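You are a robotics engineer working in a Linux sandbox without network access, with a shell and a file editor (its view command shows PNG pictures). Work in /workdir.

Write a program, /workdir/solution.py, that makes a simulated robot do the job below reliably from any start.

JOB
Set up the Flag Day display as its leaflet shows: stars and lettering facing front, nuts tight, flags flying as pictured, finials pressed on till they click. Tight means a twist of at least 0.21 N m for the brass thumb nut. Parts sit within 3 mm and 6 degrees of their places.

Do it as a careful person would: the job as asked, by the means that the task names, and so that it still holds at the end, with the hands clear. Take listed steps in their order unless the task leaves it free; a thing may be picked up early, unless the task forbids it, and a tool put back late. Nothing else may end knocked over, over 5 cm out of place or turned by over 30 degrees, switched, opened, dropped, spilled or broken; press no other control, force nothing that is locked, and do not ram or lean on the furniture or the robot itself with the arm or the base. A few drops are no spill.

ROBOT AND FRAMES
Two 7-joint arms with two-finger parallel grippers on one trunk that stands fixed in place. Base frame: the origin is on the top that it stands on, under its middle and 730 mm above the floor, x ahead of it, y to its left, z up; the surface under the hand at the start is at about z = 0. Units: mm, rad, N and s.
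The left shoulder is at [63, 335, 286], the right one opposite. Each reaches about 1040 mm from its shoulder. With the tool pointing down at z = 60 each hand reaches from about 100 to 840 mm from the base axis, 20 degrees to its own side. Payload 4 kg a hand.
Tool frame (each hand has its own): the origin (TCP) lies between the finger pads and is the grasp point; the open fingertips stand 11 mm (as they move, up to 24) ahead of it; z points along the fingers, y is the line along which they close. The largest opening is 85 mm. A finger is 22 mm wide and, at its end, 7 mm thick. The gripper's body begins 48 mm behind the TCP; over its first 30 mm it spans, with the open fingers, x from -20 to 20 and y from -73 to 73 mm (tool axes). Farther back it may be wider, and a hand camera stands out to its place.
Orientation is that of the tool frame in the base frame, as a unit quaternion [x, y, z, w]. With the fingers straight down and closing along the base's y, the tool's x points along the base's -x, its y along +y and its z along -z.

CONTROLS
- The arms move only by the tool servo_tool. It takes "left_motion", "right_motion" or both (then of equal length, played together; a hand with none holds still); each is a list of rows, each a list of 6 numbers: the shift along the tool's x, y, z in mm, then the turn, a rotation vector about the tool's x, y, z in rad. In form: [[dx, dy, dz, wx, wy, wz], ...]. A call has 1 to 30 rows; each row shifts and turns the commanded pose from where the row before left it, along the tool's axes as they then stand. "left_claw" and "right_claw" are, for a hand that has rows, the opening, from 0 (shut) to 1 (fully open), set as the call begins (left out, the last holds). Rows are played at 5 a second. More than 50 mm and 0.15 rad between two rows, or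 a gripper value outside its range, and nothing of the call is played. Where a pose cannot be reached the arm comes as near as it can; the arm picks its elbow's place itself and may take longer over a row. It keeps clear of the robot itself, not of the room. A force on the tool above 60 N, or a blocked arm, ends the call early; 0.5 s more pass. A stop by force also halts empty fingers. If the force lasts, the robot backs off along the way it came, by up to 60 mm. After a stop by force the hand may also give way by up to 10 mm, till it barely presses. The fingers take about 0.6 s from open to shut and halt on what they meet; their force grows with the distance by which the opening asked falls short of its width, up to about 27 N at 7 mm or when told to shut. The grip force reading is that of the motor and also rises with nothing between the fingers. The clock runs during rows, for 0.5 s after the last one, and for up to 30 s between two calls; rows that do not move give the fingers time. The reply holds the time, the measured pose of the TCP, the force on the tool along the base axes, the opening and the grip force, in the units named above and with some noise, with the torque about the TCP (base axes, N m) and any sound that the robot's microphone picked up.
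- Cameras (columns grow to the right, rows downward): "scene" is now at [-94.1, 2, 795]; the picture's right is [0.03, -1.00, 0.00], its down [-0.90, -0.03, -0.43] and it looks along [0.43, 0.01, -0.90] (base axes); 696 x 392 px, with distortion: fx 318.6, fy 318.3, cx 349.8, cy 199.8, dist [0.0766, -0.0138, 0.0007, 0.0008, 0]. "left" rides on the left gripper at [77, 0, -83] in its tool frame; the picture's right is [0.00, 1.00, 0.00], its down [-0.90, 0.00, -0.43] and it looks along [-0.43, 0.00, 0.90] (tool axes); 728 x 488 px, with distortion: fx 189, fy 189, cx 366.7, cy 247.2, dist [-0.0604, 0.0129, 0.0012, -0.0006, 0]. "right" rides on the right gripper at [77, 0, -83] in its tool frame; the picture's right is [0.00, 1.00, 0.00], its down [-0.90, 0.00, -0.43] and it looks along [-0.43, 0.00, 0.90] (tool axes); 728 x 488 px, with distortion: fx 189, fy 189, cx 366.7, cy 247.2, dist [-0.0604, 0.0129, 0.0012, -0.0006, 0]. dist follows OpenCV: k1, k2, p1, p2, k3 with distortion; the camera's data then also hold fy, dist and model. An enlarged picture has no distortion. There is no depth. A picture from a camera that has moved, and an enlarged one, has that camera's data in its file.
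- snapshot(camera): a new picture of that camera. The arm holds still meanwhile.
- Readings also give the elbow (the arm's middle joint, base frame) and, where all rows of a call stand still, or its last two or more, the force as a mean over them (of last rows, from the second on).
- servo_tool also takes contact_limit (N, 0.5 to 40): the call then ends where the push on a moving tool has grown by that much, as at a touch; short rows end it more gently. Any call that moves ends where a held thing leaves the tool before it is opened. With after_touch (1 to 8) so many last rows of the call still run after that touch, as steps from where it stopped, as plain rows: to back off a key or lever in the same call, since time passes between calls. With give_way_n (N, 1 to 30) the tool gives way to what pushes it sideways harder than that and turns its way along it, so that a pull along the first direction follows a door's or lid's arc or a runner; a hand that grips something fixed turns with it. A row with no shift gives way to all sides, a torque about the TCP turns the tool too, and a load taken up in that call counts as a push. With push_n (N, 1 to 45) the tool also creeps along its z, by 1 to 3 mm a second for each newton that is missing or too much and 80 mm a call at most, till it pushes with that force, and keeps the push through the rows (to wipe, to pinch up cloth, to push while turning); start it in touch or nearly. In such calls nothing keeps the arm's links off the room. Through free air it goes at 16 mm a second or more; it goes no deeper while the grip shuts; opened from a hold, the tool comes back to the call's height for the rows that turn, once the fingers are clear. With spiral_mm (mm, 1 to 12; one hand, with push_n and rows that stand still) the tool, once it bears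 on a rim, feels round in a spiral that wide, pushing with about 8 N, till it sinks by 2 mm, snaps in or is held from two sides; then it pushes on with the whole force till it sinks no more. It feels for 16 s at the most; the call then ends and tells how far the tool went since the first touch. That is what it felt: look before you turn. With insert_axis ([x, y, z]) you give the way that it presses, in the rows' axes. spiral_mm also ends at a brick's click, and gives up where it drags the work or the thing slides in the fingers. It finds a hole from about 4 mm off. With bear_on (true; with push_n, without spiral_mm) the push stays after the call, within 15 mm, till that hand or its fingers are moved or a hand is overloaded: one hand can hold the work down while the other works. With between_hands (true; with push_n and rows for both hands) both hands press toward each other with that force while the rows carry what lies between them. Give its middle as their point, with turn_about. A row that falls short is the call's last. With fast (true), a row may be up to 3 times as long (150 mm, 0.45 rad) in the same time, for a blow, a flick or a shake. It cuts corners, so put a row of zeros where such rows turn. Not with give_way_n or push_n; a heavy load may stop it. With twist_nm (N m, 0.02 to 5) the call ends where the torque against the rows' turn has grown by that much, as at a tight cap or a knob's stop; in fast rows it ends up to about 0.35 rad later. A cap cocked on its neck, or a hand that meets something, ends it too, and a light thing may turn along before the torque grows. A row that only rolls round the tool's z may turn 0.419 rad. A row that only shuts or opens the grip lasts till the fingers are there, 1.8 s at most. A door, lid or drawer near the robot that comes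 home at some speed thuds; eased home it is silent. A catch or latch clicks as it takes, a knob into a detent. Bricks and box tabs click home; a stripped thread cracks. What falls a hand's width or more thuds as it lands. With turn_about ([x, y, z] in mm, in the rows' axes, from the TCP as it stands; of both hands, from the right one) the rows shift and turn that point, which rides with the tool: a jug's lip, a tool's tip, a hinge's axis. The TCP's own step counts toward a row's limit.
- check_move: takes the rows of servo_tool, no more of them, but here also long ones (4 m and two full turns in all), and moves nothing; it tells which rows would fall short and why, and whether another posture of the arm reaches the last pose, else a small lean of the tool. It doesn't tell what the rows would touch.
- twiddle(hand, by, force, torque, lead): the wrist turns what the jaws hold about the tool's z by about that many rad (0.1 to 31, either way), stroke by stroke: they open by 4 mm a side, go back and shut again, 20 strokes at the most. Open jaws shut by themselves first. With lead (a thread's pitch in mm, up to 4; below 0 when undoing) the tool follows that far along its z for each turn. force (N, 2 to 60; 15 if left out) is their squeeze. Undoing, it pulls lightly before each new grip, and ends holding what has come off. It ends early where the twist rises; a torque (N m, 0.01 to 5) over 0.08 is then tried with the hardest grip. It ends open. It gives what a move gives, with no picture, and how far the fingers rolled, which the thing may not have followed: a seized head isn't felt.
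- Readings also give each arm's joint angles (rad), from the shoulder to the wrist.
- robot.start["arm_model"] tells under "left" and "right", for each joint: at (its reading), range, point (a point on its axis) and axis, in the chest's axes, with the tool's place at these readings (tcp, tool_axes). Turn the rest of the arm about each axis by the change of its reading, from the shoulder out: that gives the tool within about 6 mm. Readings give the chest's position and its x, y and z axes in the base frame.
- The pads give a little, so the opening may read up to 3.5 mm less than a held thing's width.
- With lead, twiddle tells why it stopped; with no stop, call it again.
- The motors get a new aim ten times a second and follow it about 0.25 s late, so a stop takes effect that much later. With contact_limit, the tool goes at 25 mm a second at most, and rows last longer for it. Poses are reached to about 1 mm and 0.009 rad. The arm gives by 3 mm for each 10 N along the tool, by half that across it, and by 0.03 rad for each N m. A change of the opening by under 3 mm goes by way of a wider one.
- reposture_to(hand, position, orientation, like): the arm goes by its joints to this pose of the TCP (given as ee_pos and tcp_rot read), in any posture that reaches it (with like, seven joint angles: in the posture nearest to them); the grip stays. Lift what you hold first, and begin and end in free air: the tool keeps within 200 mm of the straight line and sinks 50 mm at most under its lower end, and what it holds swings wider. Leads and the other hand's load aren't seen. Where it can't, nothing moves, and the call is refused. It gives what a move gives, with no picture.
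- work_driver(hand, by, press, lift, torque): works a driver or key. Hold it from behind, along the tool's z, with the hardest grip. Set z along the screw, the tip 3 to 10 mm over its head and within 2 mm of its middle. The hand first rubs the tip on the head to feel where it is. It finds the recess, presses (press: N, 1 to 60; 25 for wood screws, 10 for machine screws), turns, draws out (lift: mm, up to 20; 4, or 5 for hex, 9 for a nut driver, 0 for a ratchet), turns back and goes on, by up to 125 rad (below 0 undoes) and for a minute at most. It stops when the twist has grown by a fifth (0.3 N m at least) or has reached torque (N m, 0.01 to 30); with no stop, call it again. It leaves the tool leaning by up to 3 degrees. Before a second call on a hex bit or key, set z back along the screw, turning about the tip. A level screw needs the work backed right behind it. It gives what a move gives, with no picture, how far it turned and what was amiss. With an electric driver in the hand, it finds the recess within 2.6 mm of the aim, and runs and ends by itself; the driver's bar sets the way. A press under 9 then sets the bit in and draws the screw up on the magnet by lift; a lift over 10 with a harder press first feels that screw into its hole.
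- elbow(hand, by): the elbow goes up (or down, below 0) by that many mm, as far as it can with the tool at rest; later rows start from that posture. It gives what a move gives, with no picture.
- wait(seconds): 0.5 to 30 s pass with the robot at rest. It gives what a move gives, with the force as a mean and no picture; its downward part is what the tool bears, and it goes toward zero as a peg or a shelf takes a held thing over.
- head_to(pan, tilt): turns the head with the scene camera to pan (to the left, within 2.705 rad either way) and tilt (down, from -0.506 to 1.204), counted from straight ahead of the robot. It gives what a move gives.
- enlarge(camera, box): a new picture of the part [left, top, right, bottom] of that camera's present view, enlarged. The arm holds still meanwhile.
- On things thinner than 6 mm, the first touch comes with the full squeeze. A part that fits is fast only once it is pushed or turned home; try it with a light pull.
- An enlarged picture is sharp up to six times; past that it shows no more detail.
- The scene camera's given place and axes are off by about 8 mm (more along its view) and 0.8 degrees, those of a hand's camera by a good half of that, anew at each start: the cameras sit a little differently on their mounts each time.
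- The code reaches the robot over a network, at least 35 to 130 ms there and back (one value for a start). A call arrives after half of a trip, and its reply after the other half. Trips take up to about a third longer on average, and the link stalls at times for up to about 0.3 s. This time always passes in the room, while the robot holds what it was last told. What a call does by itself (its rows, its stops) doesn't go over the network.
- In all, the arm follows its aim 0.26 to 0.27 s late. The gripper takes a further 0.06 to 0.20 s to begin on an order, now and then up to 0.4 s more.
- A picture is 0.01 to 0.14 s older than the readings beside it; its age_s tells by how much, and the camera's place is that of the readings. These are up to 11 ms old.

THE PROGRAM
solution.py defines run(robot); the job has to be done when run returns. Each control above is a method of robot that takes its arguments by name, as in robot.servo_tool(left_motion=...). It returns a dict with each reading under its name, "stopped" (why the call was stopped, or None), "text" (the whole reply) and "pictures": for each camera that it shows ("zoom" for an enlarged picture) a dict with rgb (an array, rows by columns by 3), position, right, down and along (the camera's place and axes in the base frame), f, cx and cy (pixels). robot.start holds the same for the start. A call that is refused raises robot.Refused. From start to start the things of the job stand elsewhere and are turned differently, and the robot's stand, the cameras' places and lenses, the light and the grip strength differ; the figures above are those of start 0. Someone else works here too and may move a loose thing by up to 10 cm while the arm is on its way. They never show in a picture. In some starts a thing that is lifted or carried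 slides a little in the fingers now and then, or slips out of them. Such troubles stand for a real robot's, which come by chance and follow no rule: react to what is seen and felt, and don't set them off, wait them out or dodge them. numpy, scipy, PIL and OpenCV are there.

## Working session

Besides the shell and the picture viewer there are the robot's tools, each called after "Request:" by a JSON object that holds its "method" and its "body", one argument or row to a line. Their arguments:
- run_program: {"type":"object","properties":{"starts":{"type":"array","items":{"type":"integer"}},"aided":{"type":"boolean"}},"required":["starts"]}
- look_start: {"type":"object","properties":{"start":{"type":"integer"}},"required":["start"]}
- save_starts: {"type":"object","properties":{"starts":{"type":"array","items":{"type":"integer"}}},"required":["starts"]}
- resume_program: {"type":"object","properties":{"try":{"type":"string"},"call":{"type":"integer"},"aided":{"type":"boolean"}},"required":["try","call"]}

Start 0 reads:
clock: 0.0
left_ee_pos: [543.0, -20.1, 322.5]
left_tcp_rot: [0.0, 1.0, 0.0, 0.0]
left_force: [0.5, -1.0, 0.2]
left_torque: [-0.01, -0.01, 0.03]
left_gripper_width: 85.3
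left_grasp_force: 0.0
left_joint angles: [0.572, 0.749, -0.15, 0.71, 0.103, 1.688, 2.47]
left_elbow: [301.8, 181.0, 595.4]
right_ee_pos: [416.6, -468.8, 283.1]
right_tcp_rot: [0.001, 1.0, 0.0, 0.0]
right_force: [0.6, -1.2, -1.3]
right_torque: [0.03, 0.0, -0.01]
right_gripper_width: 85.1
right_grasp_force: 0.1
right_joint angles: [0.4, 0.283, 1.004, 1.73, -0.251, 1.267, -2.48]
right_elbow: [175.3, -288.1, 688.1]
chest position: [-0.0, -0.1, 285.8]
chest axes: [[1.0, -0.0004, 0.0], [0.0004, 1.0, 0.0], [0.0, 0.0, 1.0]]
head pan, tilt: [0.03, 1.124]
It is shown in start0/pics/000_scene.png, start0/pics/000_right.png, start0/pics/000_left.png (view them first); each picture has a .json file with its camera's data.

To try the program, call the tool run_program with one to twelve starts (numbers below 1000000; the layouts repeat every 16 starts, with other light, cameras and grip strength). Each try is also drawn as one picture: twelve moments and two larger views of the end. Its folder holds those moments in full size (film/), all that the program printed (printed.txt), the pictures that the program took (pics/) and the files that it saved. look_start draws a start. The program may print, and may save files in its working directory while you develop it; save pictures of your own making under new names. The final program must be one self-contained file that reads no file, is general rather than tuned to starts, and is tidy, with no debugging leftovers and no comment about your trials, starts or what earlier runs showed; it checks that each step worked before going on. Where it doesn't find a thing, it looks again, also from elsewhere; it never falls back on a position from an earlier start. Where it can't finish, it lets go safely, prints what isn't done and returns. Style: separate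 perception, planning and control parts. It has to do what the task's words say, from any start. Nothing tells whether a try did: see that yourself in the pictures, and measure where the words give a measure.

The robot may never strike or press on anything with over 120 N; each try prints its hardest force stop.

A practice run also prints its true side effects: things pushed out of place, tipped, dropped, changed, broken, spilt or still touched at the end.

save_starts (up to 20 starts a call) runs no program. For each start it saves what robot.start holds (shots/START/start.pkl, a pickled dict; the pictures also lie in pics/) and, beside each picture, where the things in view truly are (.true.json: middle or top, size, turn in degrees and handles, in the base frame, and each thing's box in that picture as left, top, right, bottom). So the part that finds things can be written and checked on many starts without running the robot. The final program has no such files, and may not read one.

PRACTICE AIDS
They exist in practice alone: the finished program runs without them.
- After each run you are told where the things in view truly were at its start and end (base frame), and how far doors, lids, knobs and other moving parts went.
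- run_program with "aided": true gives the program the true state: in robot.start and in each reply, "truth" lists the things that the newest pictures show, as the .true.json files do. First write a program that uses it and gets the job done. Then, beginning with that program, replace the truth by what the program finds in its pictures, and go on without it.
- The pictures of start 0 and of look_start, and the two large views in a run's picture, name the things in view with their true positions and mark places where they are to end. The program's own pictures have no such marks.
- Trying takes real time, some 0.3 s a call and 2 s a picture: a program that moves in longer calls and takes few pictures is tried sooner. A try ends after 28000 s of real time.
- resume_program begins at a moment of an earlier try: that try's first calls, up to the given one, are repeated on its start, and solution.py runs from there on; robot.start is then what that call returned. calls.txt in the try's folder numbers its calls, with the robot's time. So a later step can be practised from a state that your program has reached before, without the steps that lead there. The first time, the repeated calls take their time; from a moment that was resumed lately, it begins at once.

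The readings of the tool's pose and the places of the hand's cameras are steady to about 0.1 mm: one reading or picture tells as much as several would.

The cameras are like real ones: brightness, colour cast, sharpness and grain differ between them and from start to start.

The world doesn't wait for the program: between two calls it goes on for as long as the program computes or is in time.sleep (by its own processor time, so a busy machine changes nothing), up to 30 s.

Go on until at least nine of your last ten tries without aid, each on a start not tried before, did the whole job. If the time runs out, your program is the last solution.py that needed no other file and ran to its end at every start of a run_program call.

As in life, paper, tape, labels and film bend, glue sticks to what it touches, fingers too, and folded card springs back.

```bash
cd /workdir; ls -laR . | head -50; cat start0/pics/*.json; nproc; free -g; python3 -c "import cv2, scipy, numpy; print(cv2.__version__, scipy.__version__, numpy.__version__)"; pip list 2>/dev/null
```

```text
.:
total 16
drwxr-xr-x  4 agent agent 4096 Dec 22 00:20 .
drwxr-xr-x 22 root  root  4096 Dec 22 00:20 ..
drwxr-xr-x  2 agent agent 4096 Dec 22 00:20 pics
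drwxr-xr-x  3 agent agent 4096 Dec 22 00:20 start0

./pics:
total 8
drwxr-xr-x 2 agent agent 4096 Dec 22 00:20 .
drwxr-xr-x 4 agent agent 4096 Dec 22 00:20 ..

./start0:
total 12
drwxr-xr-x 3 agent agent 4096 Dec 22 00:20 .
drwxr-xr-x 4 agent agent 4096 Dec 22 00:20 ..
drwxr-xr-x 2 agent agent 4096 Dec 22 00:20 pics

./start0/pics:
total 1256
drwxr-xr-x 2 agent agent   4096 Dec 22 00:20 .
drwxr-xr-x 3 agent agent   4096 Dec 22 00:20 ..
-rw-r--r-- 1 agent agent    266 Jan  1  1970 000_left.json
-rw-r--r-- 1 agent agent 438464 Jan  1  1970 000_left.png
-rw-r--r-- 1 agent agent    272 Jan  1  1970 000_right.json
-rw-r--r-- 1 agent agent 434028 Jan  1  1970 000_right.png
-rw-r--r-- 1 agent agent    271 Jan  1  1970 000_scene.json
-rw-r--r-- 1 agent agent 386468 Jan  1  1970 000_scene.png
{"position": [466.3, -19.9, 404.7], "right": [0.0014, 1.0, 0.0008], "down": [0.9023, -0.0015, 0.431], "along": [0.431, 0.0, -0.9023], "f": 189.0, "cx": 366.7, "cy": 247.2, "fy": 189.0, "dist": [-0.0604, 0.0129, 0.0012, -0.0006, 0], "model": "radial", "age_s": 0.017}{"position": [340.6, -469.0, 365.9], "right": [0.0013, 1.0, 0.0014], "down": [0.9021, -0.0018, 0.4315], "along": [0.4315, 0.0007, -0.9022], "f": 189.0, "cx": 366.7, "cy": 247.2, "fy": 189.0, "dist": [-0.0604, 0.0129, 0.0012, -0.0006, 0], "model": "radial", "age_s": 0.032}{"position": [-94.1, 2.0, 795.0], "right": [0.0293, -0.9996, 0.0], "down": [-0.9015, -0.0264, -0.4319], "along": [0.4317, 0.0127, -0.9019], "f": 318.6, "cx": 349.8, "cy": 199.8, "fy": 318.3, "dist": [0.0766, -0.0138, 0.0007, 0.0008, 0], "model": "radial", "age_s": 0.039}2
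               total        used        free      shared  buff/cache   available
Mem:               3           0           3           0           0           3
Swap:              0           0           0
4.12.0 1.16.1 2.3.5
```

View /workdir/start0/pics/000_scene.png

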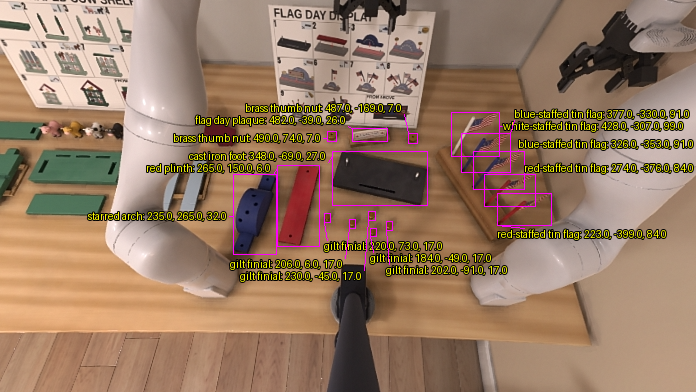

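View /workdir/start0/pics/000_right.png

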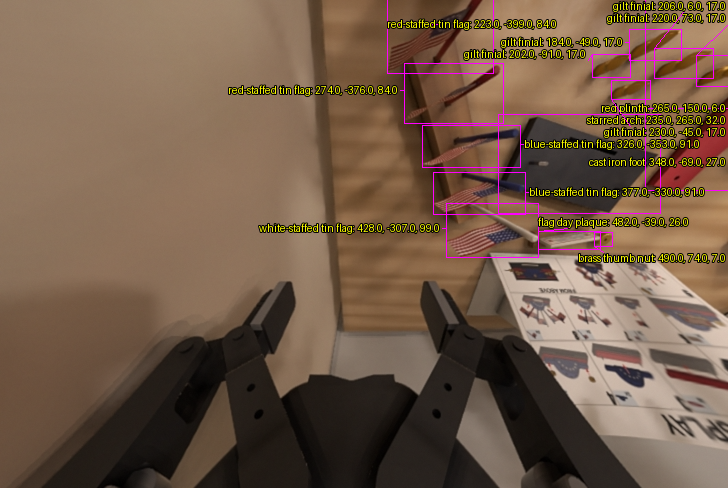

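View /workdir/start0/pics/000_left.png

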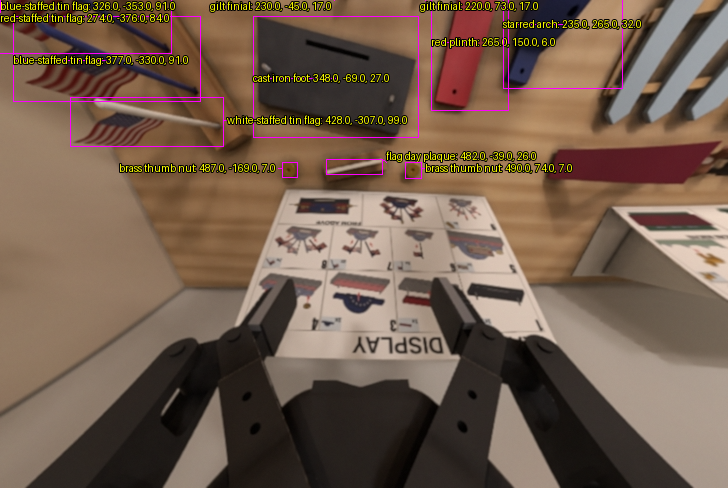

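Request:
{"method": "save_starts", "body": {
  "starts": [0,1,2,3,4,5,6,7,8,9,10,11,12,13,14,15]
}}

```text
shots/0: start.pkl, pics/000_scene.true.json, pics/000_right.true.json, pics/000_left.true.json
shots/1: start.pkl, pics/000_scene.true.json, pics/000_right.true.json, pics/000_left.true.json
shots/2: start.pkl, pics/000_scene.true.json, pics/000_right.true.json, pics/000_left.true.json
shots/3: start.pkl, pics/000_scene.true.json, pics/000_right.true.json, pics/000_left.true.json
shots/4: start.pkl, pics/000_scene.true.json, pics/000_right.true.json, pics/000_left.true.json
shots/5: start.pkl, pics/000_scene.true.json, pics/000_right.true.json, pics/000_left.true.json
shots/6: start.pkl, pics/000_scene.true.json, pics/000_right.true.json, pics/000_left.true.json
shots/7: start.pkl, pics/000_scene.true.json, pics/000_right.true.json, pics/000_left.true.json
shots/8: start.pkl, pics/000_scene.true.json, pics/000_right.true.json, pics/000_left.true.json
shots/9: start.pkl, pics/000_scene.true.json, pics/000_right.true.json, pics/000_left.true.json
shots/10: start.pkl, pics/000_scene.true.json, pics/000_right.true.json, pics/000_left.true.json
shots/11: start.pkl, pics/000_scene.true.json, pics/000_right.true.json, pics/000_left.true.json
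shots/12: start.pkl, pics/000_scene.true.json, pics/000_right.true.json, pics/000_left.true.json
shots/13: start.pkl, pics/000_scene.true.json, pics/000_right.true.json, pics/000_left.true.json
shots/14: start.pkl, pics/000_scene.true.json, pics/000_right.true.json, pics/000_left.true.json
shots/15: start.pkl, pics/000_scene.true.json, pics/000_right.true.json, pics/000_left.true.json
```

```bash
cd /workdir; ls shots/0 shots/0/pics; cat shots/0/pics/000_scene.true.json; python3 -c "
import pickle
s=pickle.load(open('shots/0/start.pkl','rb'))
for k,v in s.items():
    if k=='pictures':
        for c,p in v.items(): print(c,{a:(b if a!='rgb' else b.shape) for a,b in p.items()})
    else: print(k,repr(v))
"
python3 -c "
import pickle,numpy as np,cv2
ims=[pickle.load(open(f'shots/{i}/start.pkl','rb'))['pictures']['scene']['rgb'] for i in range(16)]
print([im.shape for im in ims])
for j in range(2):
    rows=[np.hstack([cv2.resize(ims[j*8+r*2+c],(696,392)) for c in range(2)]) for r in range(4)]
    cv2.imwrite(f'/tmp/m{j}.png',np.vstack(rows)[:,:,::-1])
"
```

```text
shots/0:
pics
start.pkl

shots/0/pics:
000_left.json
000_left.png
000_left.true.json
000_right.json
000_right.png
000_right.true.json
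000_scene.json
000_scene.png
000_scene.true.json
{"time_s": 0.0, "things": [{"name": "cast iron foot", "centre": [348.0, -69.0, 27.0], "size": [250.0, 110.0, 54.0], "yaw": -102.0, "tilt": 0, "foot_top_z": [0.0, 54.0], "box": [332, 151, 427, 205]}, {"name": "red plinth", "centre": [265.0, 150.0, 6.0], "size": [232.0, 58.0, 12.0], "yaw": -8.0, "tilt": 0, "foot_top_z": [0.0, 12.0], "box": [277, 165, 319, 246]}, {"name": "starred arch", "centre": [235.0, 265.0, 32.0], "size": [224.0, 54.0, 64.0], "yaw": 169.0, "tilt": 0, "foot_top_z": [0.0, 64.0], "box": [233, 174, 276, 254]}, {"name": "red-staffed tin flag", "centre": [223.0, -399.0, 84.0], "size": [82.0, 8.0, 150.0], "yaw": -66.0, "tilt": 2, "foot_top_z": [7.0, 160.0], "box": [497, 193, 551, 225]}, {"name": "blue-staffed tin flag", "centre": [326.0, -353.0, 91.0], "size": [82.0, 8.0, 165.0], "yaw": -66.0, "tilt": 2, "foot_top_z": [7.0, 175.0], "box": [473, 151, 524, 189]}, {"name": "white-staffed tin flag", "centre": [428.0, -307.0, 99.0], "size": [82.0, 8.0, 180.0], "yaw": -66.0, "tilt": 2, "foot_top_z": [7.0, 190.0], "box": [451, 112, 499, 156]}, {"name": "blue-staffed tin flag", "centre": [377.0, -330.0, 91.0], "size": [82.0, 8.0, 165.0], "yaw": -66.0, "tilt": 2, "foot_top_z": [7.0, 175.0], "box": [461, 133, 510, 172]}, {"name": "red-staffed tin flag", "centre": [274.0, -376.0, 84.0], "size": [82.0, 8.0, 150.0], "yaw": -66.0, "tilt": 2, "foot_top_z": [7.0, 160.0], "box": [484, 174, 535, 206]}, {"name": "flag day plaque", "centre": [482.0, -39.0, 26.0], "size": [100.0, 6.0, 42.0], "yaw": -79.0, "tilt": 0, "foot_top_z": [5.0, 47.0], "box": [352, 128, 387, 141]}, {"name": "gilt finial", "centre": [220.0, 73.0, 17.0], "size": [16.0, 16.0, 34.0], "yaw": -150.0, "tilt": 0, "foot_top_z": [0.0, 34.0], "box": [324, 213, 330, 222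]}, {"name": "gilt finial", "centre": [184.0, -49.0, 17.0], "size": [16.0, 16.0, 34.0], "yaw": 157.0, "tilt": 0, "foot_top_z": [0.0, 34.0], "box": [370, 228, 376, 236]}, {"name": "gilt finial", "centre": [206.0, 6.0, 17.0], "size": [16.0, 16.0, 34.0], "yaw": 161.0, "tilt": 0, "foot_top_z": [0.0, 34.0], "box": [349, 219, 355, 228]}, {"name": "gilt finial", "centre": [202.0, -91.0, 17.0], "size": [16.0, 16.0, 34.0], "yaw": 179.0, "tilt": 0, "foot_top_z": [0.0, 34.0], "box": [386, 221, 392, 230]}, {"name": "gilt finial", "centre": [230.0, -45.0, 17.0], "size": [16.0, 16.0, 34.0], "yaw": -150.0, "tilt": 0, "foot_top_z": [0.0, 34.0], "box": [368, 211, 375, 220]}, {"name": "brass thumb nut", "centre": [490.0, 74.0, 7.0], "size": [28.0, 28.0, 14.0], "yaw": -176.0, "tilt": 0, "foot_top_z": [0.0, 14.0], "box": [327, 131, 336, 141]}, {"name": "brass thumb nut", "centre": [487.0, -169.0, 7.0], "size": [28.0, 28.0, 14.0], "yaw": -169.0, "tilt": 0, "foot_top_z": [0.0, 14.0], "box": [408, 133, 417, 143]}]}stopped None
text 'clock: 0.0\nleft_ee_pos: [543.0, -20.1, 322.5]\nleft_tcp_rot: [0.0, 1.0, 0.0, 0.0]\nleft_force: [0.5, -1.0, 0.2]\nleft_torque: [-0.01, -0.01, 0.03]\nleft_gripper_width: 85.3\nleft_grasp_force: 0.0\nleft_joint angles: [0.572, 0.749, -0.15, 0.71, 0.103, 1.688, 2.47]\nleft_elbow: [301.8, 181.0, 595.4]\nright_ee_pos: [416.6, -468.8, 283.1]\nright_tcp_rot: [0.001, 1.0, 0.0, 0.0]\nright_force: [0.6, -1.2, -1.3]\nright_torque: [0.03, 0.0, -0.01]\nright_gripper_width: 85.1\nright_grasp_force: 0.1\nright_joint angles: [0.4, 0.283, 1.004, 1.73, -0.251, 1.267, -2.48]\nright_elbow: [175.3, -288.1, 688.1]\nchest position: [-0.0, -0.1, 285.8]\nchest axes: [[1.0, -0.0004, 0.0], [0.0004, 1.0, 0.0], [0.0, 0.0, 1.0]]\nhead pan, tilt: [0.03, 1.124]'
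clock 0.0
left_ee_pos [543.0, -20.1, 322.5]
left_tcp_rot [0.0, 1.0, 0.0, 0.0]
left_force [0.5, -1.0, 0.2]
left_torque [-0.01, -0.01, 0.03]
left_gripper_width 85.3
left_grasp_force 0.0
left_joint angles [0.572, 0.749, -0.15, 0.71, 0.103, 1.688, 2.47]
left_elbow [301.8, 181.0, 595.4]
right_ee_pos [416.6, -468.8, 283.1]
right_tcp_rot [0.001, 1.0, 0.0, 0.0]
right_force [0.6, -1.2, -1.3]
right_torque [0.03, 0.0, -0.01]
right_gripper_width 85.1
right_grasp_force 0.1
right_joint angles [0.4, 0.283, 1.004, 1.73, -0.251, 1.267, -2.48]
right_elbow [175.3, -288.1, 688.1]
chest position [-0.0, -0.1, 285.8]
chest axes [[1.0, -0.0004, 0.0], [0.0004, 1.0, 0.0], [0.0, 0.0, 1.0]]
head pan, tilt [0.03, 1.124]
scene {'position': array([-94.1,   2. , 795. ]), 'right': array([ 0.0293, -0.9996,  0.    ]), 'down': array([-0.9015, -0.0264, -0.4319]), 'along': array([ 0.4317,  0.0127, -0.9019]), 'f': 318.6, 'cx': 349.8, 'cy': 199.8, 'fy': 318.3, 'dist': array([ 0.0766, -0.0138,  0.0007,  0.0008,  0.    ]), 'model': 'radial', 'age_s': 0.039, 'rgb': (392, 696, 3)}
right {'position': array([ 340.6, -469. ,  365.9]), 'right': array([0.0013, 1.    , 0.0014]), 'down': array([ 0.9021, -0.0018,  0.4315]), 'along': array([ 4.315e-01,  7.000e-04, -9.022e-01]), 'f': 189.0, 'cx': 366.7, 'cy': 247.2, 'fy': 189.0, 'dist': array([-0.0604,  0.0129,  0.0012, -0.0006,  0.    ]), 'model': 'radial', 'age_s': 0.032, 'rgb': (488, 728, 3)}
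left {'position': array([466.3, -19.9, 404.7]), 'right': array([1.4e-03, 1.0e+00, 8.0e-04]), 'down': array([ 0.9023, -0.0015,  0.431 ]), 'along': array([ 0.431 ,  0.    , -0.9023]), 'f': 189.0, 'cx': 366.7, 'cy': 247.2, 'fy': 189.0, 'dist': array([-0.0604,  0.0129,  0.0012, -0.0006,  0.    ]), 'model': 'radial', 'age_s': 0.017, 'rgb': (488, 728, 3)}
arm_model {'left': {'at': [0.57299, 0.74822, -0.15097, 0.71105, 0.10315, 1.68738, 2.46999], 'range': [[-3.05433, 3.05433], [-2.19911, 2.19911], [-3.05433, 3.05433], [0.03491, 2.53073], [-3.05433, 3.05433], [-2.04204, 2.04204], [-3.05433, 3.05433]], 'point': [[60.0, 330.0, -128.3], [62.9, 334.5, 0.0], [186.6, 262.3, 154.2], [302.9, 179.7, 309.1], [460.9, 45.9, 334.0], [543.1, -19.7, 346.3], [543.0, -19.8, 178.8]], 'axis': [[0.0, 0.0, -1.0], [0.5422, 0.8402, 0.0], [0.5716, -0.3689, 0.7329], [0.6286, 0.7709, -0.1023], [0.7773, -0.6183, 0.1163], [0.6226, 0.7826, 0.0], [0.0, 0.0, -1.0]], 'slides': [False, False, False, False, False, False, False], 'tcp': [543.0, -19.8, 36.8], 'tool_axes': [[-1.0, 0.0004, 0.0], [0.0004, 1.0, 0.0], [0.0, 0.0, -1.0]]}, 'right': {'at': [0.39968, 0.28362, 1.00339, 1.72927, -0.25063, 1.26641, -2.48029], 'range': [[-3.05433, 3.05433], [-2.19911, 2.19911], [-3.05433, 3.05433], [0.03491, 2.53073], [-3.05433, 3.05433], [-2.04204, 2.04204], [-3.05433, 3.05433]], 'point': [[60.0, -330.0, -128.3], [62.1, -335.0, 0.0], [118.8, -317.9, 202.0], [176.4, -289.9, 402.5], [336.8, -406.8, 338.5], [416.6, -468.8, 306.7], [416.8, -468.5, 139.2]], 'axis': [[0.0, 0.0, 1.0], [-0.3891, 0.9212, 0.0], [-0.2577, -0.1089, -0.9601], [0.5367, 0.8101, -0.2359], [-0.7527, 0.5861, 0.2999], [0.6145, 0.7889, 0.0007], [-0.0003, -0.0007, 1.0]], 'slides': [False, False, False, False, False, False, False], 'tcp': [416.8, -468.4, -2.8], 'tool_axes':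 [[-1.0, 0.0005, -0.0003], [0.0005, 1.0, 0.0007], [0.0003, 0.0007, -1.0]]}}
[(392, 696, 3), (392, 696, 3), (392, 696, 3), (392, 696, 3), (392, 696, 3), (392, 696, 3), (392, 696, 3), (392, 696, 3), (392, 696, 3), (392, 696, 3), (392, 696, 3), (392, 696, 3), (392, 696, 3), (392, 696, 3), (392, 696, 3), (392, 696, 3)]
```

View /tmp/m0.png

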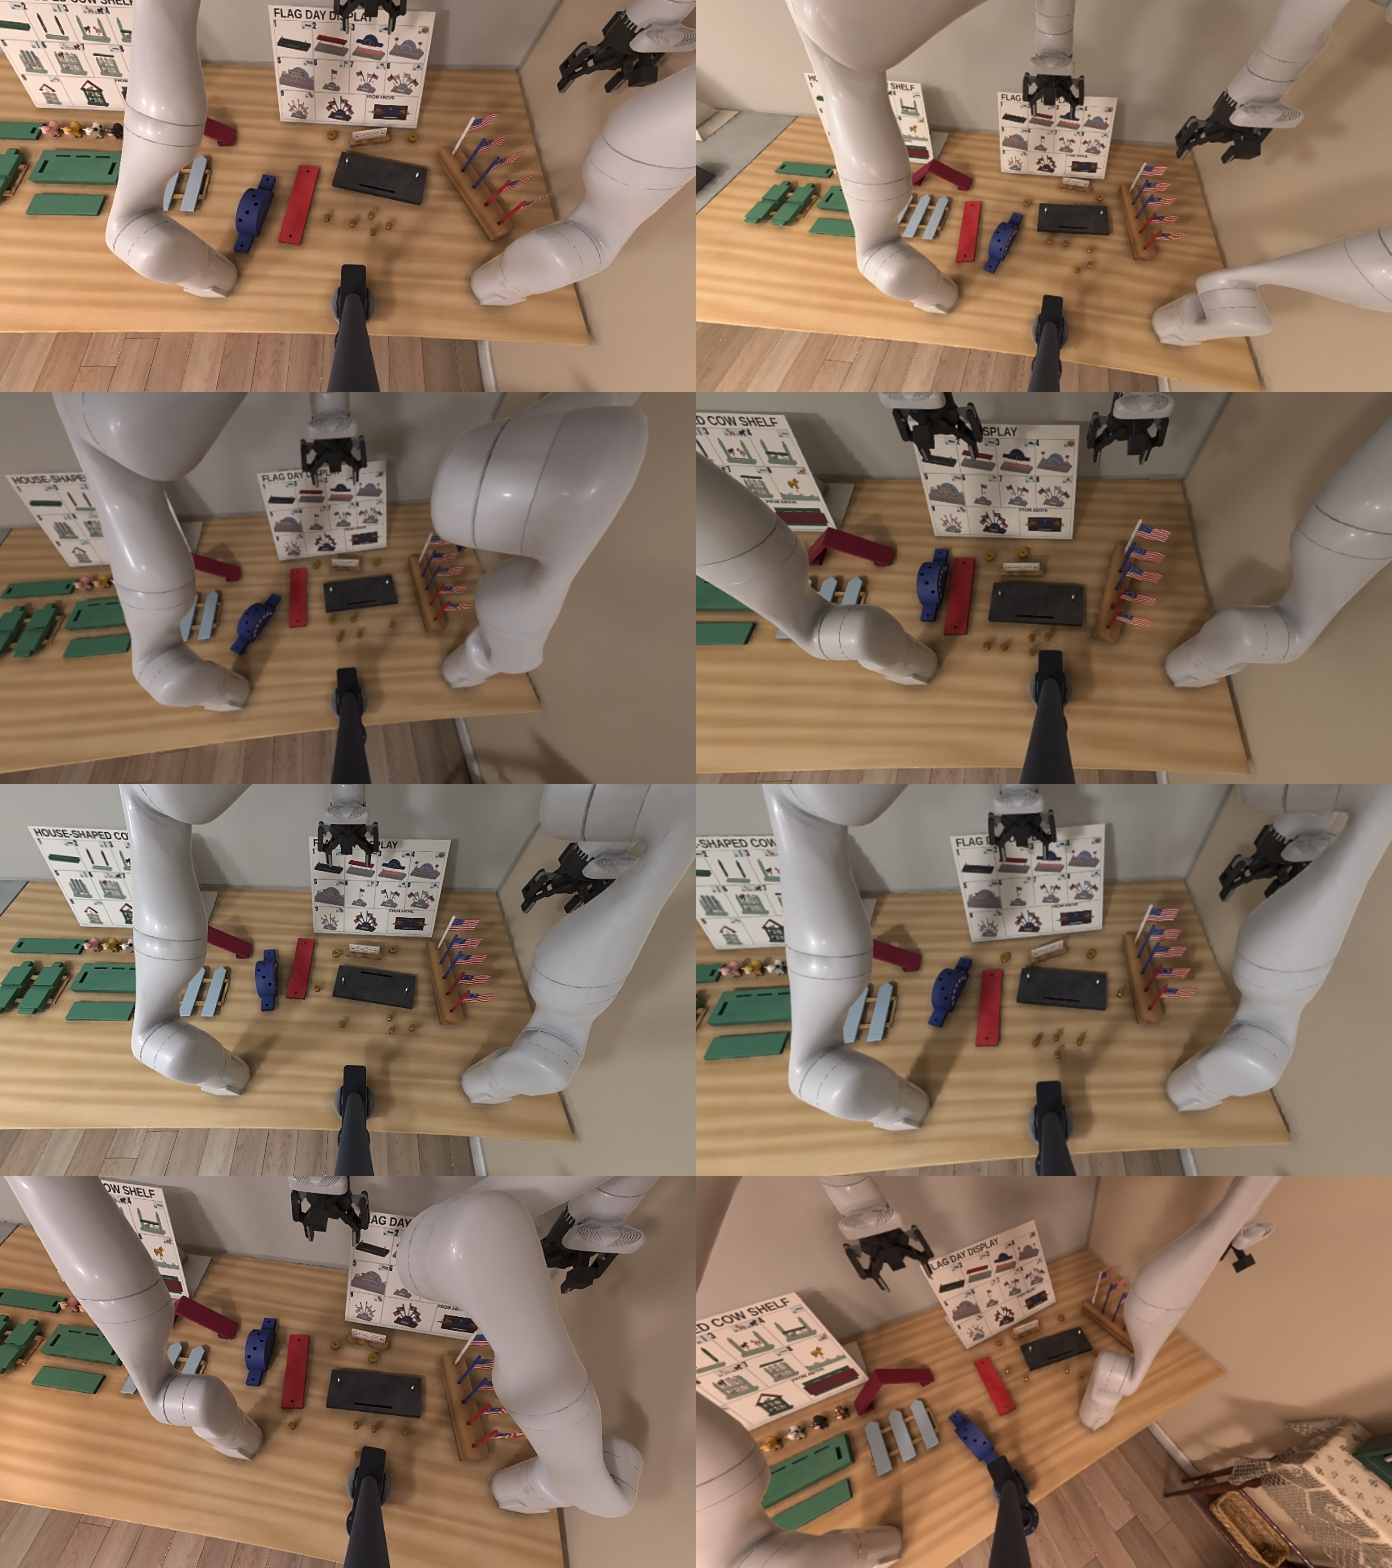

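View /tmp/m1.png

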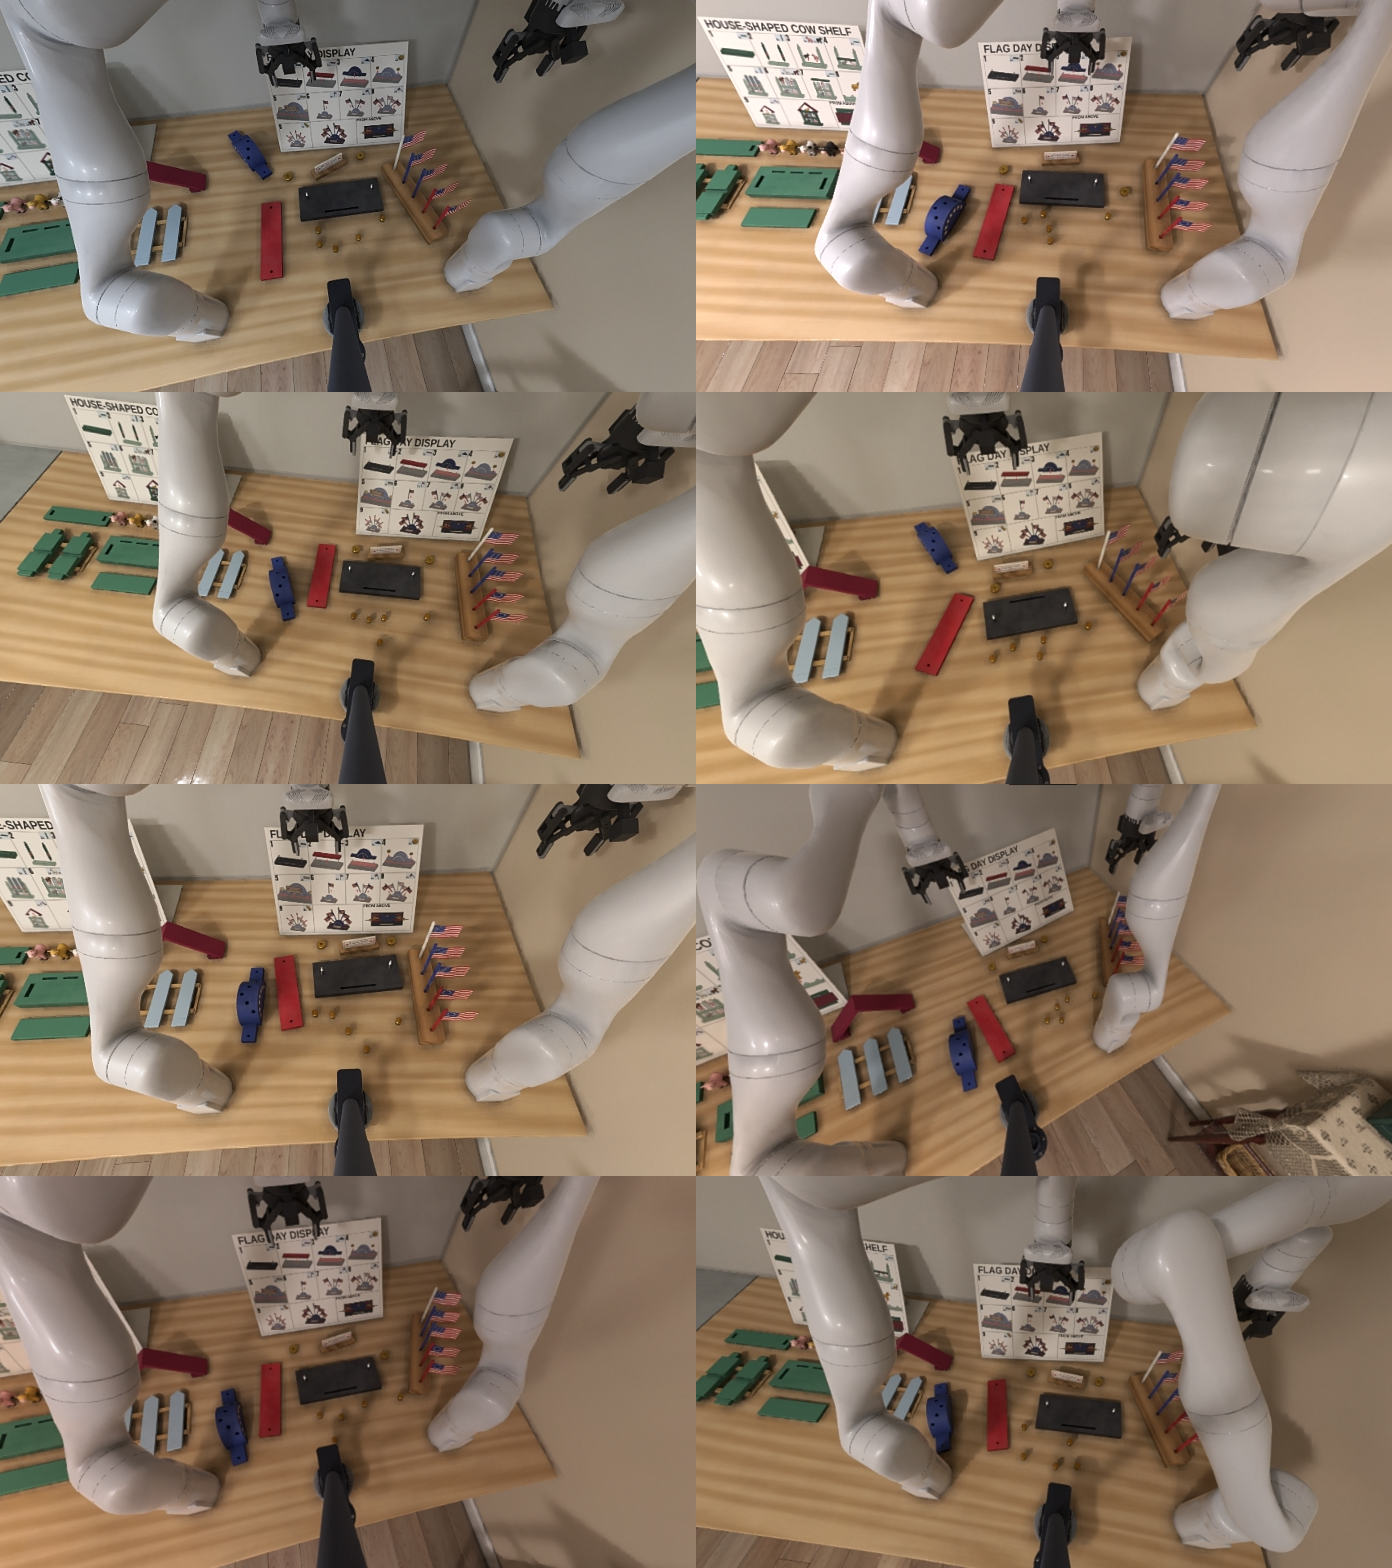

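```bash
cd /workdir; python3 -c "
import json,pickle,glob
for i in range(16):
    s=pickle.load(open(f'shots/{i}/start.pkl','rb'))
    T={}
    for c in ['scene','left','right']:
        for t in json.load(open(f'shots/{i}/pics/000_{c}.true.json'))['things']:
            T[(t['name'],tuple(t['centre']))]=t
    def g(n): return ' '.join('(%d,%d%s)'%(t['centre'][0],t['centre'][1],'' if n in('finial','nut') else ',%d'%t['yaw']) for k,t in sorted(T.items()) if n in k[0])
    print(i,'L',[round(x) for x in s['left_ee_pos']],'R',[round(x) for x in s['right_ee_pos']],'chest',s['chest position'][2],'z0',[t['foot_top_z'][0] for k,t in T.items() if 'foot' in k[0]],'f',s['pictures']['scene']['f'],s['pictures']['left']['f'], s['pictures']['scene']['position'])
    print('  foot',g('foot'),'plinth',g('plinth'),'arch',g('arch'),'plaque',g('plaque'),'nut',g('nut'))
    print('  fin',g('finial'),'white',g('white'),'red',g('red-st'))
"
cat > solution.py <<'E'
import numpy as np
def run(robot):
    r=robot.servo_tool(left_motion=[[20,30,-5,0,0,0]]*8)
    print(r['text'])
    r=robot.enlarge(camera='scene',box=[262,0,442,135])
    print({k:(v.shape if k=='rgb' else v) for k,v in r['pictures']['zoom'].items()})
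    r=robot.enlarge(camera='scene',box=[265,10,355,70])
    r=robot.enlarge(camera='scene',box=[350,10,440,70])
    r=robot.enlarge(camera='scene',box=[265,70,355,130])
    r=robot.enlarge(camera='scene',box=[345,70,435,130])
    r=robot.enlarge(camera='scene',box=[320,120,440,210])
    r=robot.enlarge(camera='scene',box=[430,110,560,250])
E
```

```text
0 L [543, -20, 322] R [417, -469, 283] chest 285.8 z0 [0.0] f 318.6 189.0 [-94.1   2.  795. ]
  foot (348,-69,-102) plinth (265,150,-8) arch (235,265,169) plaque (482,-39,-79) nut (487,-169) (490,74)
  fin (184,-49) (202,-91) (206,6) (220,73) (230,-45) white (428,-307,-66) red (223,-399,-66) (274,-376,-66)
1 L [458, 44, 385] R [348, -300, 378] chest 285.6 z0 [0.0] f 246.9 189.0 [-84.5   8.4 804.5]
  foot (364,-44,-87) plinth (283,315,9) arch (253,184,-15) plaque (515,-45,-95) nut (414,132) (469,-142)
  fin (179,-69) (201,-107) (251,-107) (265,-27) (268,32) white (496,-286,-82) red (274,-316,-82) (329,-308,-82)
2 L [460, -13, 387] R [296, -352, 296] chest 285.8 z0 [0.0] f 254.1 189.0 [-90.4  -5.7 798.4]
  foot (348,-67,-87) plinth (360,150,0) arch (273,284,-32) plaque (471,-27,-98) nut (478,-146) (485,84)
  fin (189,16) (195,-51) (220,-162) (251,-36) (251,39) white (439,-332,-89) red (215,-335,-89) (271,-334,-89)
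3 L [414, 201, 340] R [436, -146, 306] chest 285.9 z0 [0.0] f 305.6 189.0 [-9.500e+01  6.000e-01  7.942e+02]
  foot (225,39,-93) plinth (255,252,1) arch (288,327,-1) plaque (330,82,-90) nut (377,181) (389,82)
  fin (91,47) (104,120) (107,164) (129,50) (132,7) white (357,-245,-106) red (141,-184,-106) (195,-200,-106)
4 L [543, 27, 315] R [399, -429, 305] chest 285.8 z0 [0.0] f 281.1 189.0 [-90.1   2.2 798.4]
  foot (346,-57,81) plinth (414,185,-3) arch (367,286,8) plaque (477,-24,-96) nut (471,71) (491,-123)
  fin (199,-106) (209,-166) (214,40) (238,-102) (332,124) white (480,-305,-87) red (257,-318,-87) (313,-314,-87)
5 L [543, 24, 318] R [394, -444, 301] chest 285.7 z0 [0.0] f 314.8 189.0 [-88.1  -3.9 800.5]
  foot (354,-58,-100) plinth (314,149,-2) arch (372,261,-19) plaque (482,-24,-71) nut (468,-156) (475,108)
  fin (160,-27) (192,-90) (195,27) (207,-30) (326,-221) white (485,-329,-92) red (261,-322,-92) (317,-324,-92)
6 L [434, 151, 341] R [383, -255, 326] chest 286.0 z0 [0.0] f 312.2 189.0 [-95.3  11.2 794.8]
  foot (244,21,-87) plinth (278,251,9) arch (323,366,-176) plaque (410,62,-95) nut (351,40) (377,156)
  fin (71,38) (115,218) (143,7) (145,53) (150,-74) white (365,-222,-77) red (146,-273,-77) (201,-260,-77)
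7 L [459, -24, 387] R [168, -663, 315] chest 285.9 z0 [0.0] f 251.5 189.0 [-99.8 -37.7 799.5]
  foot (343,-369,-100) plinth (327,-101,-3) arch (186,33,12) plaque (473,-314,-94) nut (458,-469) (480,-196)
  fin (197,-385) (238,-348) (243,-482) (287,-208) (350,-166) white (436,-636,-82) red (214,-668,-82) (270,-660,-82)
8 L [542, 31, 293] R [375, -448, 368] chest 285.7 z0 [0.0] f 292.8 189.0 [-91.  -11.5 798.5]
  foot (338,-44,-92) plinth (247,170,178) arch (563,229,-151) plaque (463,-27,-66) nut (449,109) (489,-136)
  fin (181,-6) (203,37) (204,-76) (246,35) (250,-157) white (412,-265,-74) red (197,-326,-74) (251,-311,-74)
9 L [542, -39, 290] R [484, -436, 350] chest 285.9 z0 [0.0] f 301.7 189.0 [-91.5   1.9 797.3]
  foot (365,-32,-91) plinth (257,160,-9) arch (257,299,-19) plaque (473,-25,-85) nut (361,-219) (427,152)
  fin (196,-2) (232,3) (255,75) (276,-165) (277,21) white (430,-351,-94) red (207,-334,-94) (263,-338,-94)
10 L [542, 37, 320] R [439, -418, 347] chest 285.6 z0 [0.0] f 282.6 189.0 [-94.2   9.1 795.4]
  foot (357,-26,-89) plinth (355,161,1) arch (292,276,-157) plaque (458,-35,-79) nut (450,-182) (463,63)
  fin (151,-41) (215,-5) (221,42) (226,-48) (245,-173) white (447,-333,-88) red (223,-342,-88) (279,-340,-88)
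11 L [460, -14, 387] R [262, -378, 286] chest 285.8 z0 [0.0] f 314.0 189.0 [-87.3 -13.8 802.4]
  foot (317,-55,91) plinth (303,174,-27) arch (605,203,-154) plaque (469,-25,-90) nut (416,33) (474,-137)
  fin (188,-62) (202,59) (224,4) (230,-79) (248,-206) white (432,-313,-66) red (227,-404,-66) (279,-381,-66)
12 L [541, 56, 304] R [436, -451, 358] chest 285.8 z0 [0.0] f 315.8 189.0 [-90.8  -3.1 797.8]
  foot (366,-32,-86) plinth (327,166,-171) arch (292,258,0) plaque (471,-44,-82) nut (482,71) (486,-146)
  fin (145,-48) (196,-2) (219,-137) (244,40) (250,87) white (406,-257,-90) red (182,-255,-90) (238,-255,-90)
13 L [539, -69, 305] R [425, -589, 277] chest 285.8 z0 [0.0] f 267.4 189.0 [-97.8 -33.9 799.3]
  foot (344,-234,-100) plinth (264,-21,3) arch (228,77,170) plaque (484,-242,-101) nut (472,-116) (493,-341)
  fin (170,-231) (191,-189) (195,-373) (218,-241) (226,-284) white (393,-610,-120) red (200,-496,-120) (248,-524,-120)
14 L [459, -20, 386] R [423, -449, 377] chest 285.6 z0 [0.0] f 283.4 189.0 [-94.3 -15.1 796.2]
  foot (289,-72,-91) plinth (276,137,-7) arch (216,245,7) plaque (423,-96,-81) nut (344,-238) (430,47)
  fin (108,-24) (169,-57) (187,4) (191,-243) (193,-132) white (414,-423,-110) red (204,-345,-110) (256,-365,-110)
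15 L [453, 78, 323] R [431, -332, 280] chest 285.9 z0 [0.0] f 283.1 189.0 [-85.2  11.5 804.2]
  foot (298,-33,-88) plinth (272,214,15) arch (237,375,-158) plaque (418,18,-96) nut (428,-86) (429,138)
  fin (138,16) (147,-41) (150,107) (210,-15) (235,123) white (445,-253,-69) red (235,-332,-69) (288,-312,-69)
```

Request:
{"method": "run_program", "body": {
  "starts": [0],
  "aided": true
}}

```text
start 0: the program ran to its end; ended at 3 s after 8 calls; force stops 0; side effects: none; picture: runs/002_start0/film.png
truly, at the start (base frame, mm): cast iron foot middle [348.0, -69.0, 27.0], turned -102.0 degrees; red plinth middle [265.0, 150.0, 6.0], turned -8.0 degrees; starred arch middle [235.0, 265.0, 32.0], turned 169.0 degrees; red-staffed tin flag middle [223.0, -399.0, 84.0], turned -66.0 degrees; blue-staffed tin flag middle [326.0, -353.0, 91.0], turned -66.0 degrees; white-staffed tin flag middle [428.0, -307.0, 99.0], turned -66.0 degrees; blue-staffed tin flag middle [377.0, -330.0, 91.0], turned -66.0 degrees; red-staffed tin flag middle [274.0, -376.0, 84.0], turned -66.0 degrees; flag day plaque middle [482.0, -39.0, 26.0], turned -79.0 degrees; gilt finial middle [220.0, 73.0, 17.0], turned -150.0 degrees; gilt finial middle [184.0, -49.0, 17.0], turned 157.0 degrees; gilt finial middle [206.0, 6.0, 17.0], turned 161.0 degrees; gilt finial middle [202.0, -91.0, 17.0], turned 179.0 degrees; gilt finial middle [230.0, -45.0, 17.0], turned -150.0 degrees; brass thumb nut middle [490.0, 74.0, 7.0], turned -176.0 degrees; brass thumb nut middle [487.0, -169.0, 7.0], turned -169.0 degrees
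truly, at the end (base frame, mm): cast iron foot middle [348.0, -69.0, 27.0], turned -102.0 degrees; red plinth middle [265.0, 150.0, 6.0], turned -8.0 degrees; starred arch middle [235.0, 265.0, 32.0], turned 169.0 degrees; red-staffed tin flag middle [223.0, -399.0, 84.0], turned -66.0 degrees; blue-staffed tin flag middle [326.0, -353.0, 91.0], turned -66.0 degrees; white-staffed tin flag middle [428.0, -307.0, 99.0], turned -66.0 degrees; blue-staffed tin flag middle [377.0, -330.0, 91.0], turned -66.0 degrees; red-staffed tin flag middle [274.0, -376.0, 84.0], turned -66.0 degrees; flag day plaque middle [482.0, -39.0, 26.0], turned -79.0 degrees; gilt finial middle [220.0, 73.0, 17.0], turned -150.0 degrees; gilt finial middle [184.0, -49.0, 17.0], turned 157.0 degrees; gilt finial middle [206.0, 6.0, 17.0], turned 161.0 degrees; gilt finial middle [202.0, -91.0, 17.0], turned 179.0 degrees; gilt finial middle [230.0, -45.0, 17.0], turned -150.0 degrees; brass thumb nut middle [490.0, 74.0, 7.0], turned -176.0 degrees; brass thumb nut middle [487.0, -169.0, 7.0], turned -169.0 degrees
clock: 2.4
left_ee_pos: [382.6, 220.5, 364.8]
left_tcp_rot: [0.0, 1.0, -0.001, 0.001]
left_force: [-0.1, -0.6, -0.2]
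left_torque: [0.03, 0.01, 0.0]
left_gripper_width: 85.3
left_grasp_force: 0.1
left_joint angles: [0.182, 0.07, -0.154, 1.6, 0.01, 1.47, 2.806]
left_elbow: [88.6, 328.1, 705.4]
right_ee_pos: [416.8, -468.5, 283.1]
right_tcp_rot: [0.001, 1.0, 0.0, 0.0]
right_force: [0.2, 0.8, -0.7]
right_torque: [-0.01, 0.04, -0.01]
right_gripper_width: 85.1
right_grasp_force: 0.0
right_joint angles: [0.4, 0.284, 1.004, 1.73, -0.251, 1.267, -2.48]
right_elbow: [175.3, -288.1, 688.1]
left joints allow a turn about the tool's z of: [0.175, -5.76]
chest position: [-0.0, -0.1, 285.8]
chest axes: [[1.0, 0.0001, 0.0], [-0.0001, 1.0, 0.0], [0.0, 0.0, 1.0]]
head pan, tilt: [0.03, 1.124]
{'position': array([-94.1,   2. , 795. ]), 'right': array([ 0.0298, -0.9996,  0.    ]), 'down': array([-0.9015, -0.0269, -0.4319]), 'along': array([ 0.4317,  0.0129, -0.9019]), 'f': 949.3, 'cx': 341.7, 'cy': 581.0, 'age_s': 0.03, 'rgb': (390, 696, 3)}
```

```bash
cd /workdir; ls runs/002_start0 runs/002_start0/pics; cat runs/002_start0/calls.txt; python3 -c "
import cv2,glob,numpy as np
fs=sorted(glob.glob('runs/002_start0/pics/*zoom*.png'))
ims=[cv2.imread(f) for f in fs]
print([i.shape for i in ims])
cv2.imwrite('/tmp/a.png',np.vstack([np.hstack(ims[1:3]),np.hstack(ims[3:5])]))
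"
```

```text
runs/002_start0:
calls.txt
film
film.png
pics
printed.txt
solution.py

runs/002_start0/pics:
000_left.json
000_left.png
000_right.json
000_right.png
000_scene.json
000_scene.png
002_zoom.json
002_zoom.png
003_zoom.json
003_zoom.png
004_zoom.json
004_zoom.png
005_zoom.json
005_zoom.png
006_zoom.json
006_zoom.png
007_zoom.json
007_zoom.png
008_zoom.json
008_zoom.png
1 2.4 s servo_tool
2 2.5 s enlarge
3 2.6 s enlarge
4 2.7 s enlarge
5 2.8 s enlarge
6 2.9 s enlarge
7 3.0 s enlarge
8 3.1 s enlarge
[(390, 696, 3), (390, 696, 3), (390, 696, 3), (390, 696, 3), (390, 696, 3), (390, 696, 3), (390, 696, 3)]
```

View /tmp/a.png

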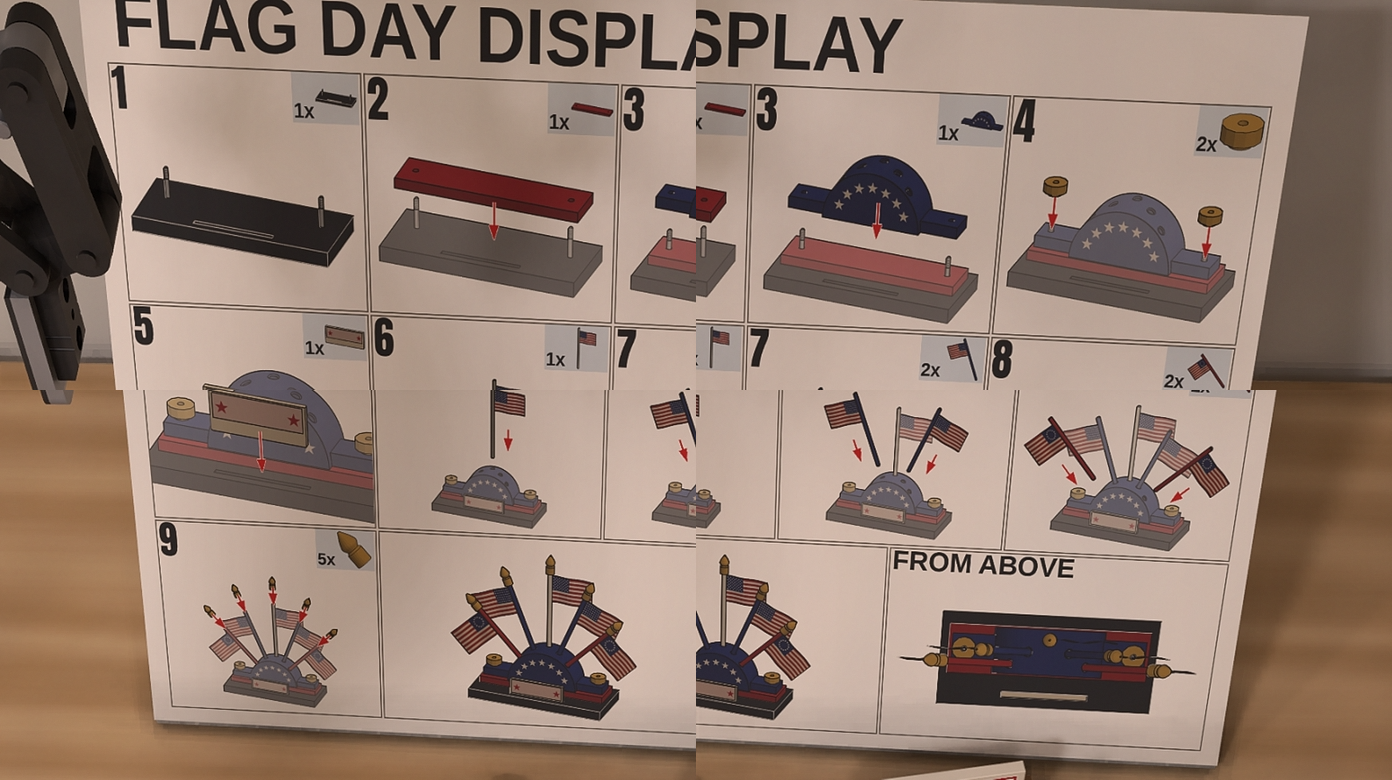

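```bash
cd /workdir; python3 -c "
import cv2,glob,numpy as np
fs=sorted(glob.glob('runs/002_start0/pics/*zoom*.png'))
ims=[cv2.imread(f) for f in fs]
cv2.imwrite('/tmp/a.png',np.hstack(ims[5:7]))
"
```

```text
(no output)
```

View /tmp/a.png

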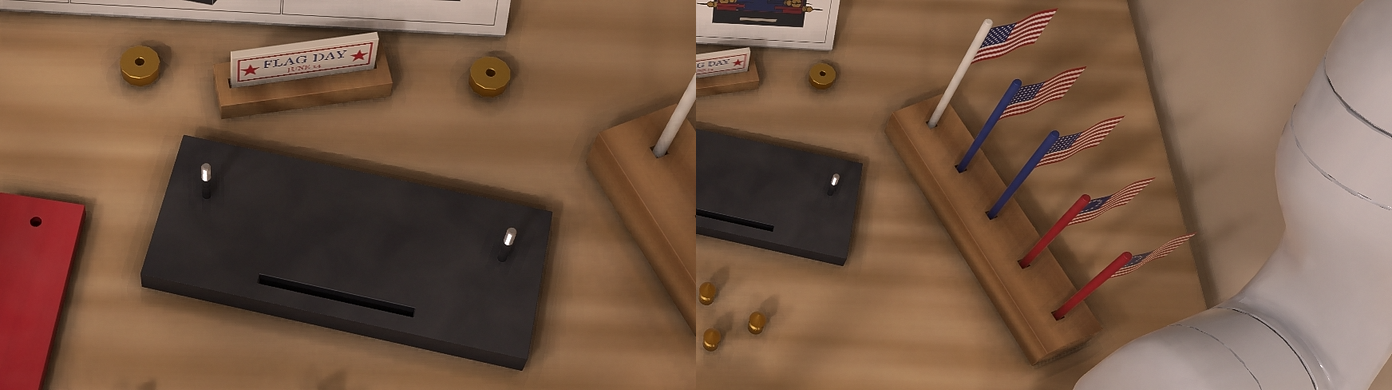

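Request:
{"method": "look_start", "body": {
  "start": 4
}}

```text
clock: 0.0
left_ee_pos: [542.7, 27.0, 315.4]
left_tcp_rot: [0.0, 1.0, 0.0, 0.0]
left_force: [0.3, -0.5, 0.1]
left_torque: [-0.03, 0.0, 0.02]
left_gripper_width: 85.5
left_grasp_force: 0.0
left_joint angles: [0.442, 0.67, -0.274, 0.897, 0.169, 1.593, 2.487]
left_elbow: [296.8, 222.0, 613.8]
right_ee_pos: [398.9, -429.1, 304.6]
right_tcp_rot: [0.0, 1.0, 0.0, 0.0]
right_force: [-0.4, 0.7, 0.1]
right_torque: [0.02, 0.02, -0.01]
right_gripper_width: 85.1
right_grasp_force: 0.1
right_joint angles: [0.852, 0.387, 1.569, 1.766, -0.394, 1.389, -2.351]
right_elbow: [176.4, -212.5, 672.2]
chest position: [-0.1, -0.3, 285.8]
chest axes: [[1.0, -0.0004, 0.0], [0.0004, 1.0, 0.0], [0.0, 0.0, 1.0]]
head pan, tilt: [0.031, 1.073]
pictures: runs/003_start4/pics/000_scene.png, runs/003_start4/pics/000_right.png, runs/003_start4/pics/000_left.png
```

```bash
cd /workdir; python3 -c "
import cv2,glob,numpy as np,pickle
a=cv2.imread('runs/003_start4/pics/000_left.png')[:300]
b=pickle.load(open('shots/11/start.pkl','rb'))['pictures']['left']['rgb'][:300,:,::-1]
cv2.imwrite('/tmp/a.png',np.hstack([a,b]))
"; grep -o '"name": "cast iron foot[^}]*}' shots/4/pics/000_scene.true.json
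```

```text
"name": "cast iron foot", "centre": [346.0, -57.0, 27.0], "size": [250.0, 110.0, 54.0], "yaw": 81.0, "tilt": 0, "foot_top_z": [0.0, 54.0], "box": [332, 181, 416, 226]}
```

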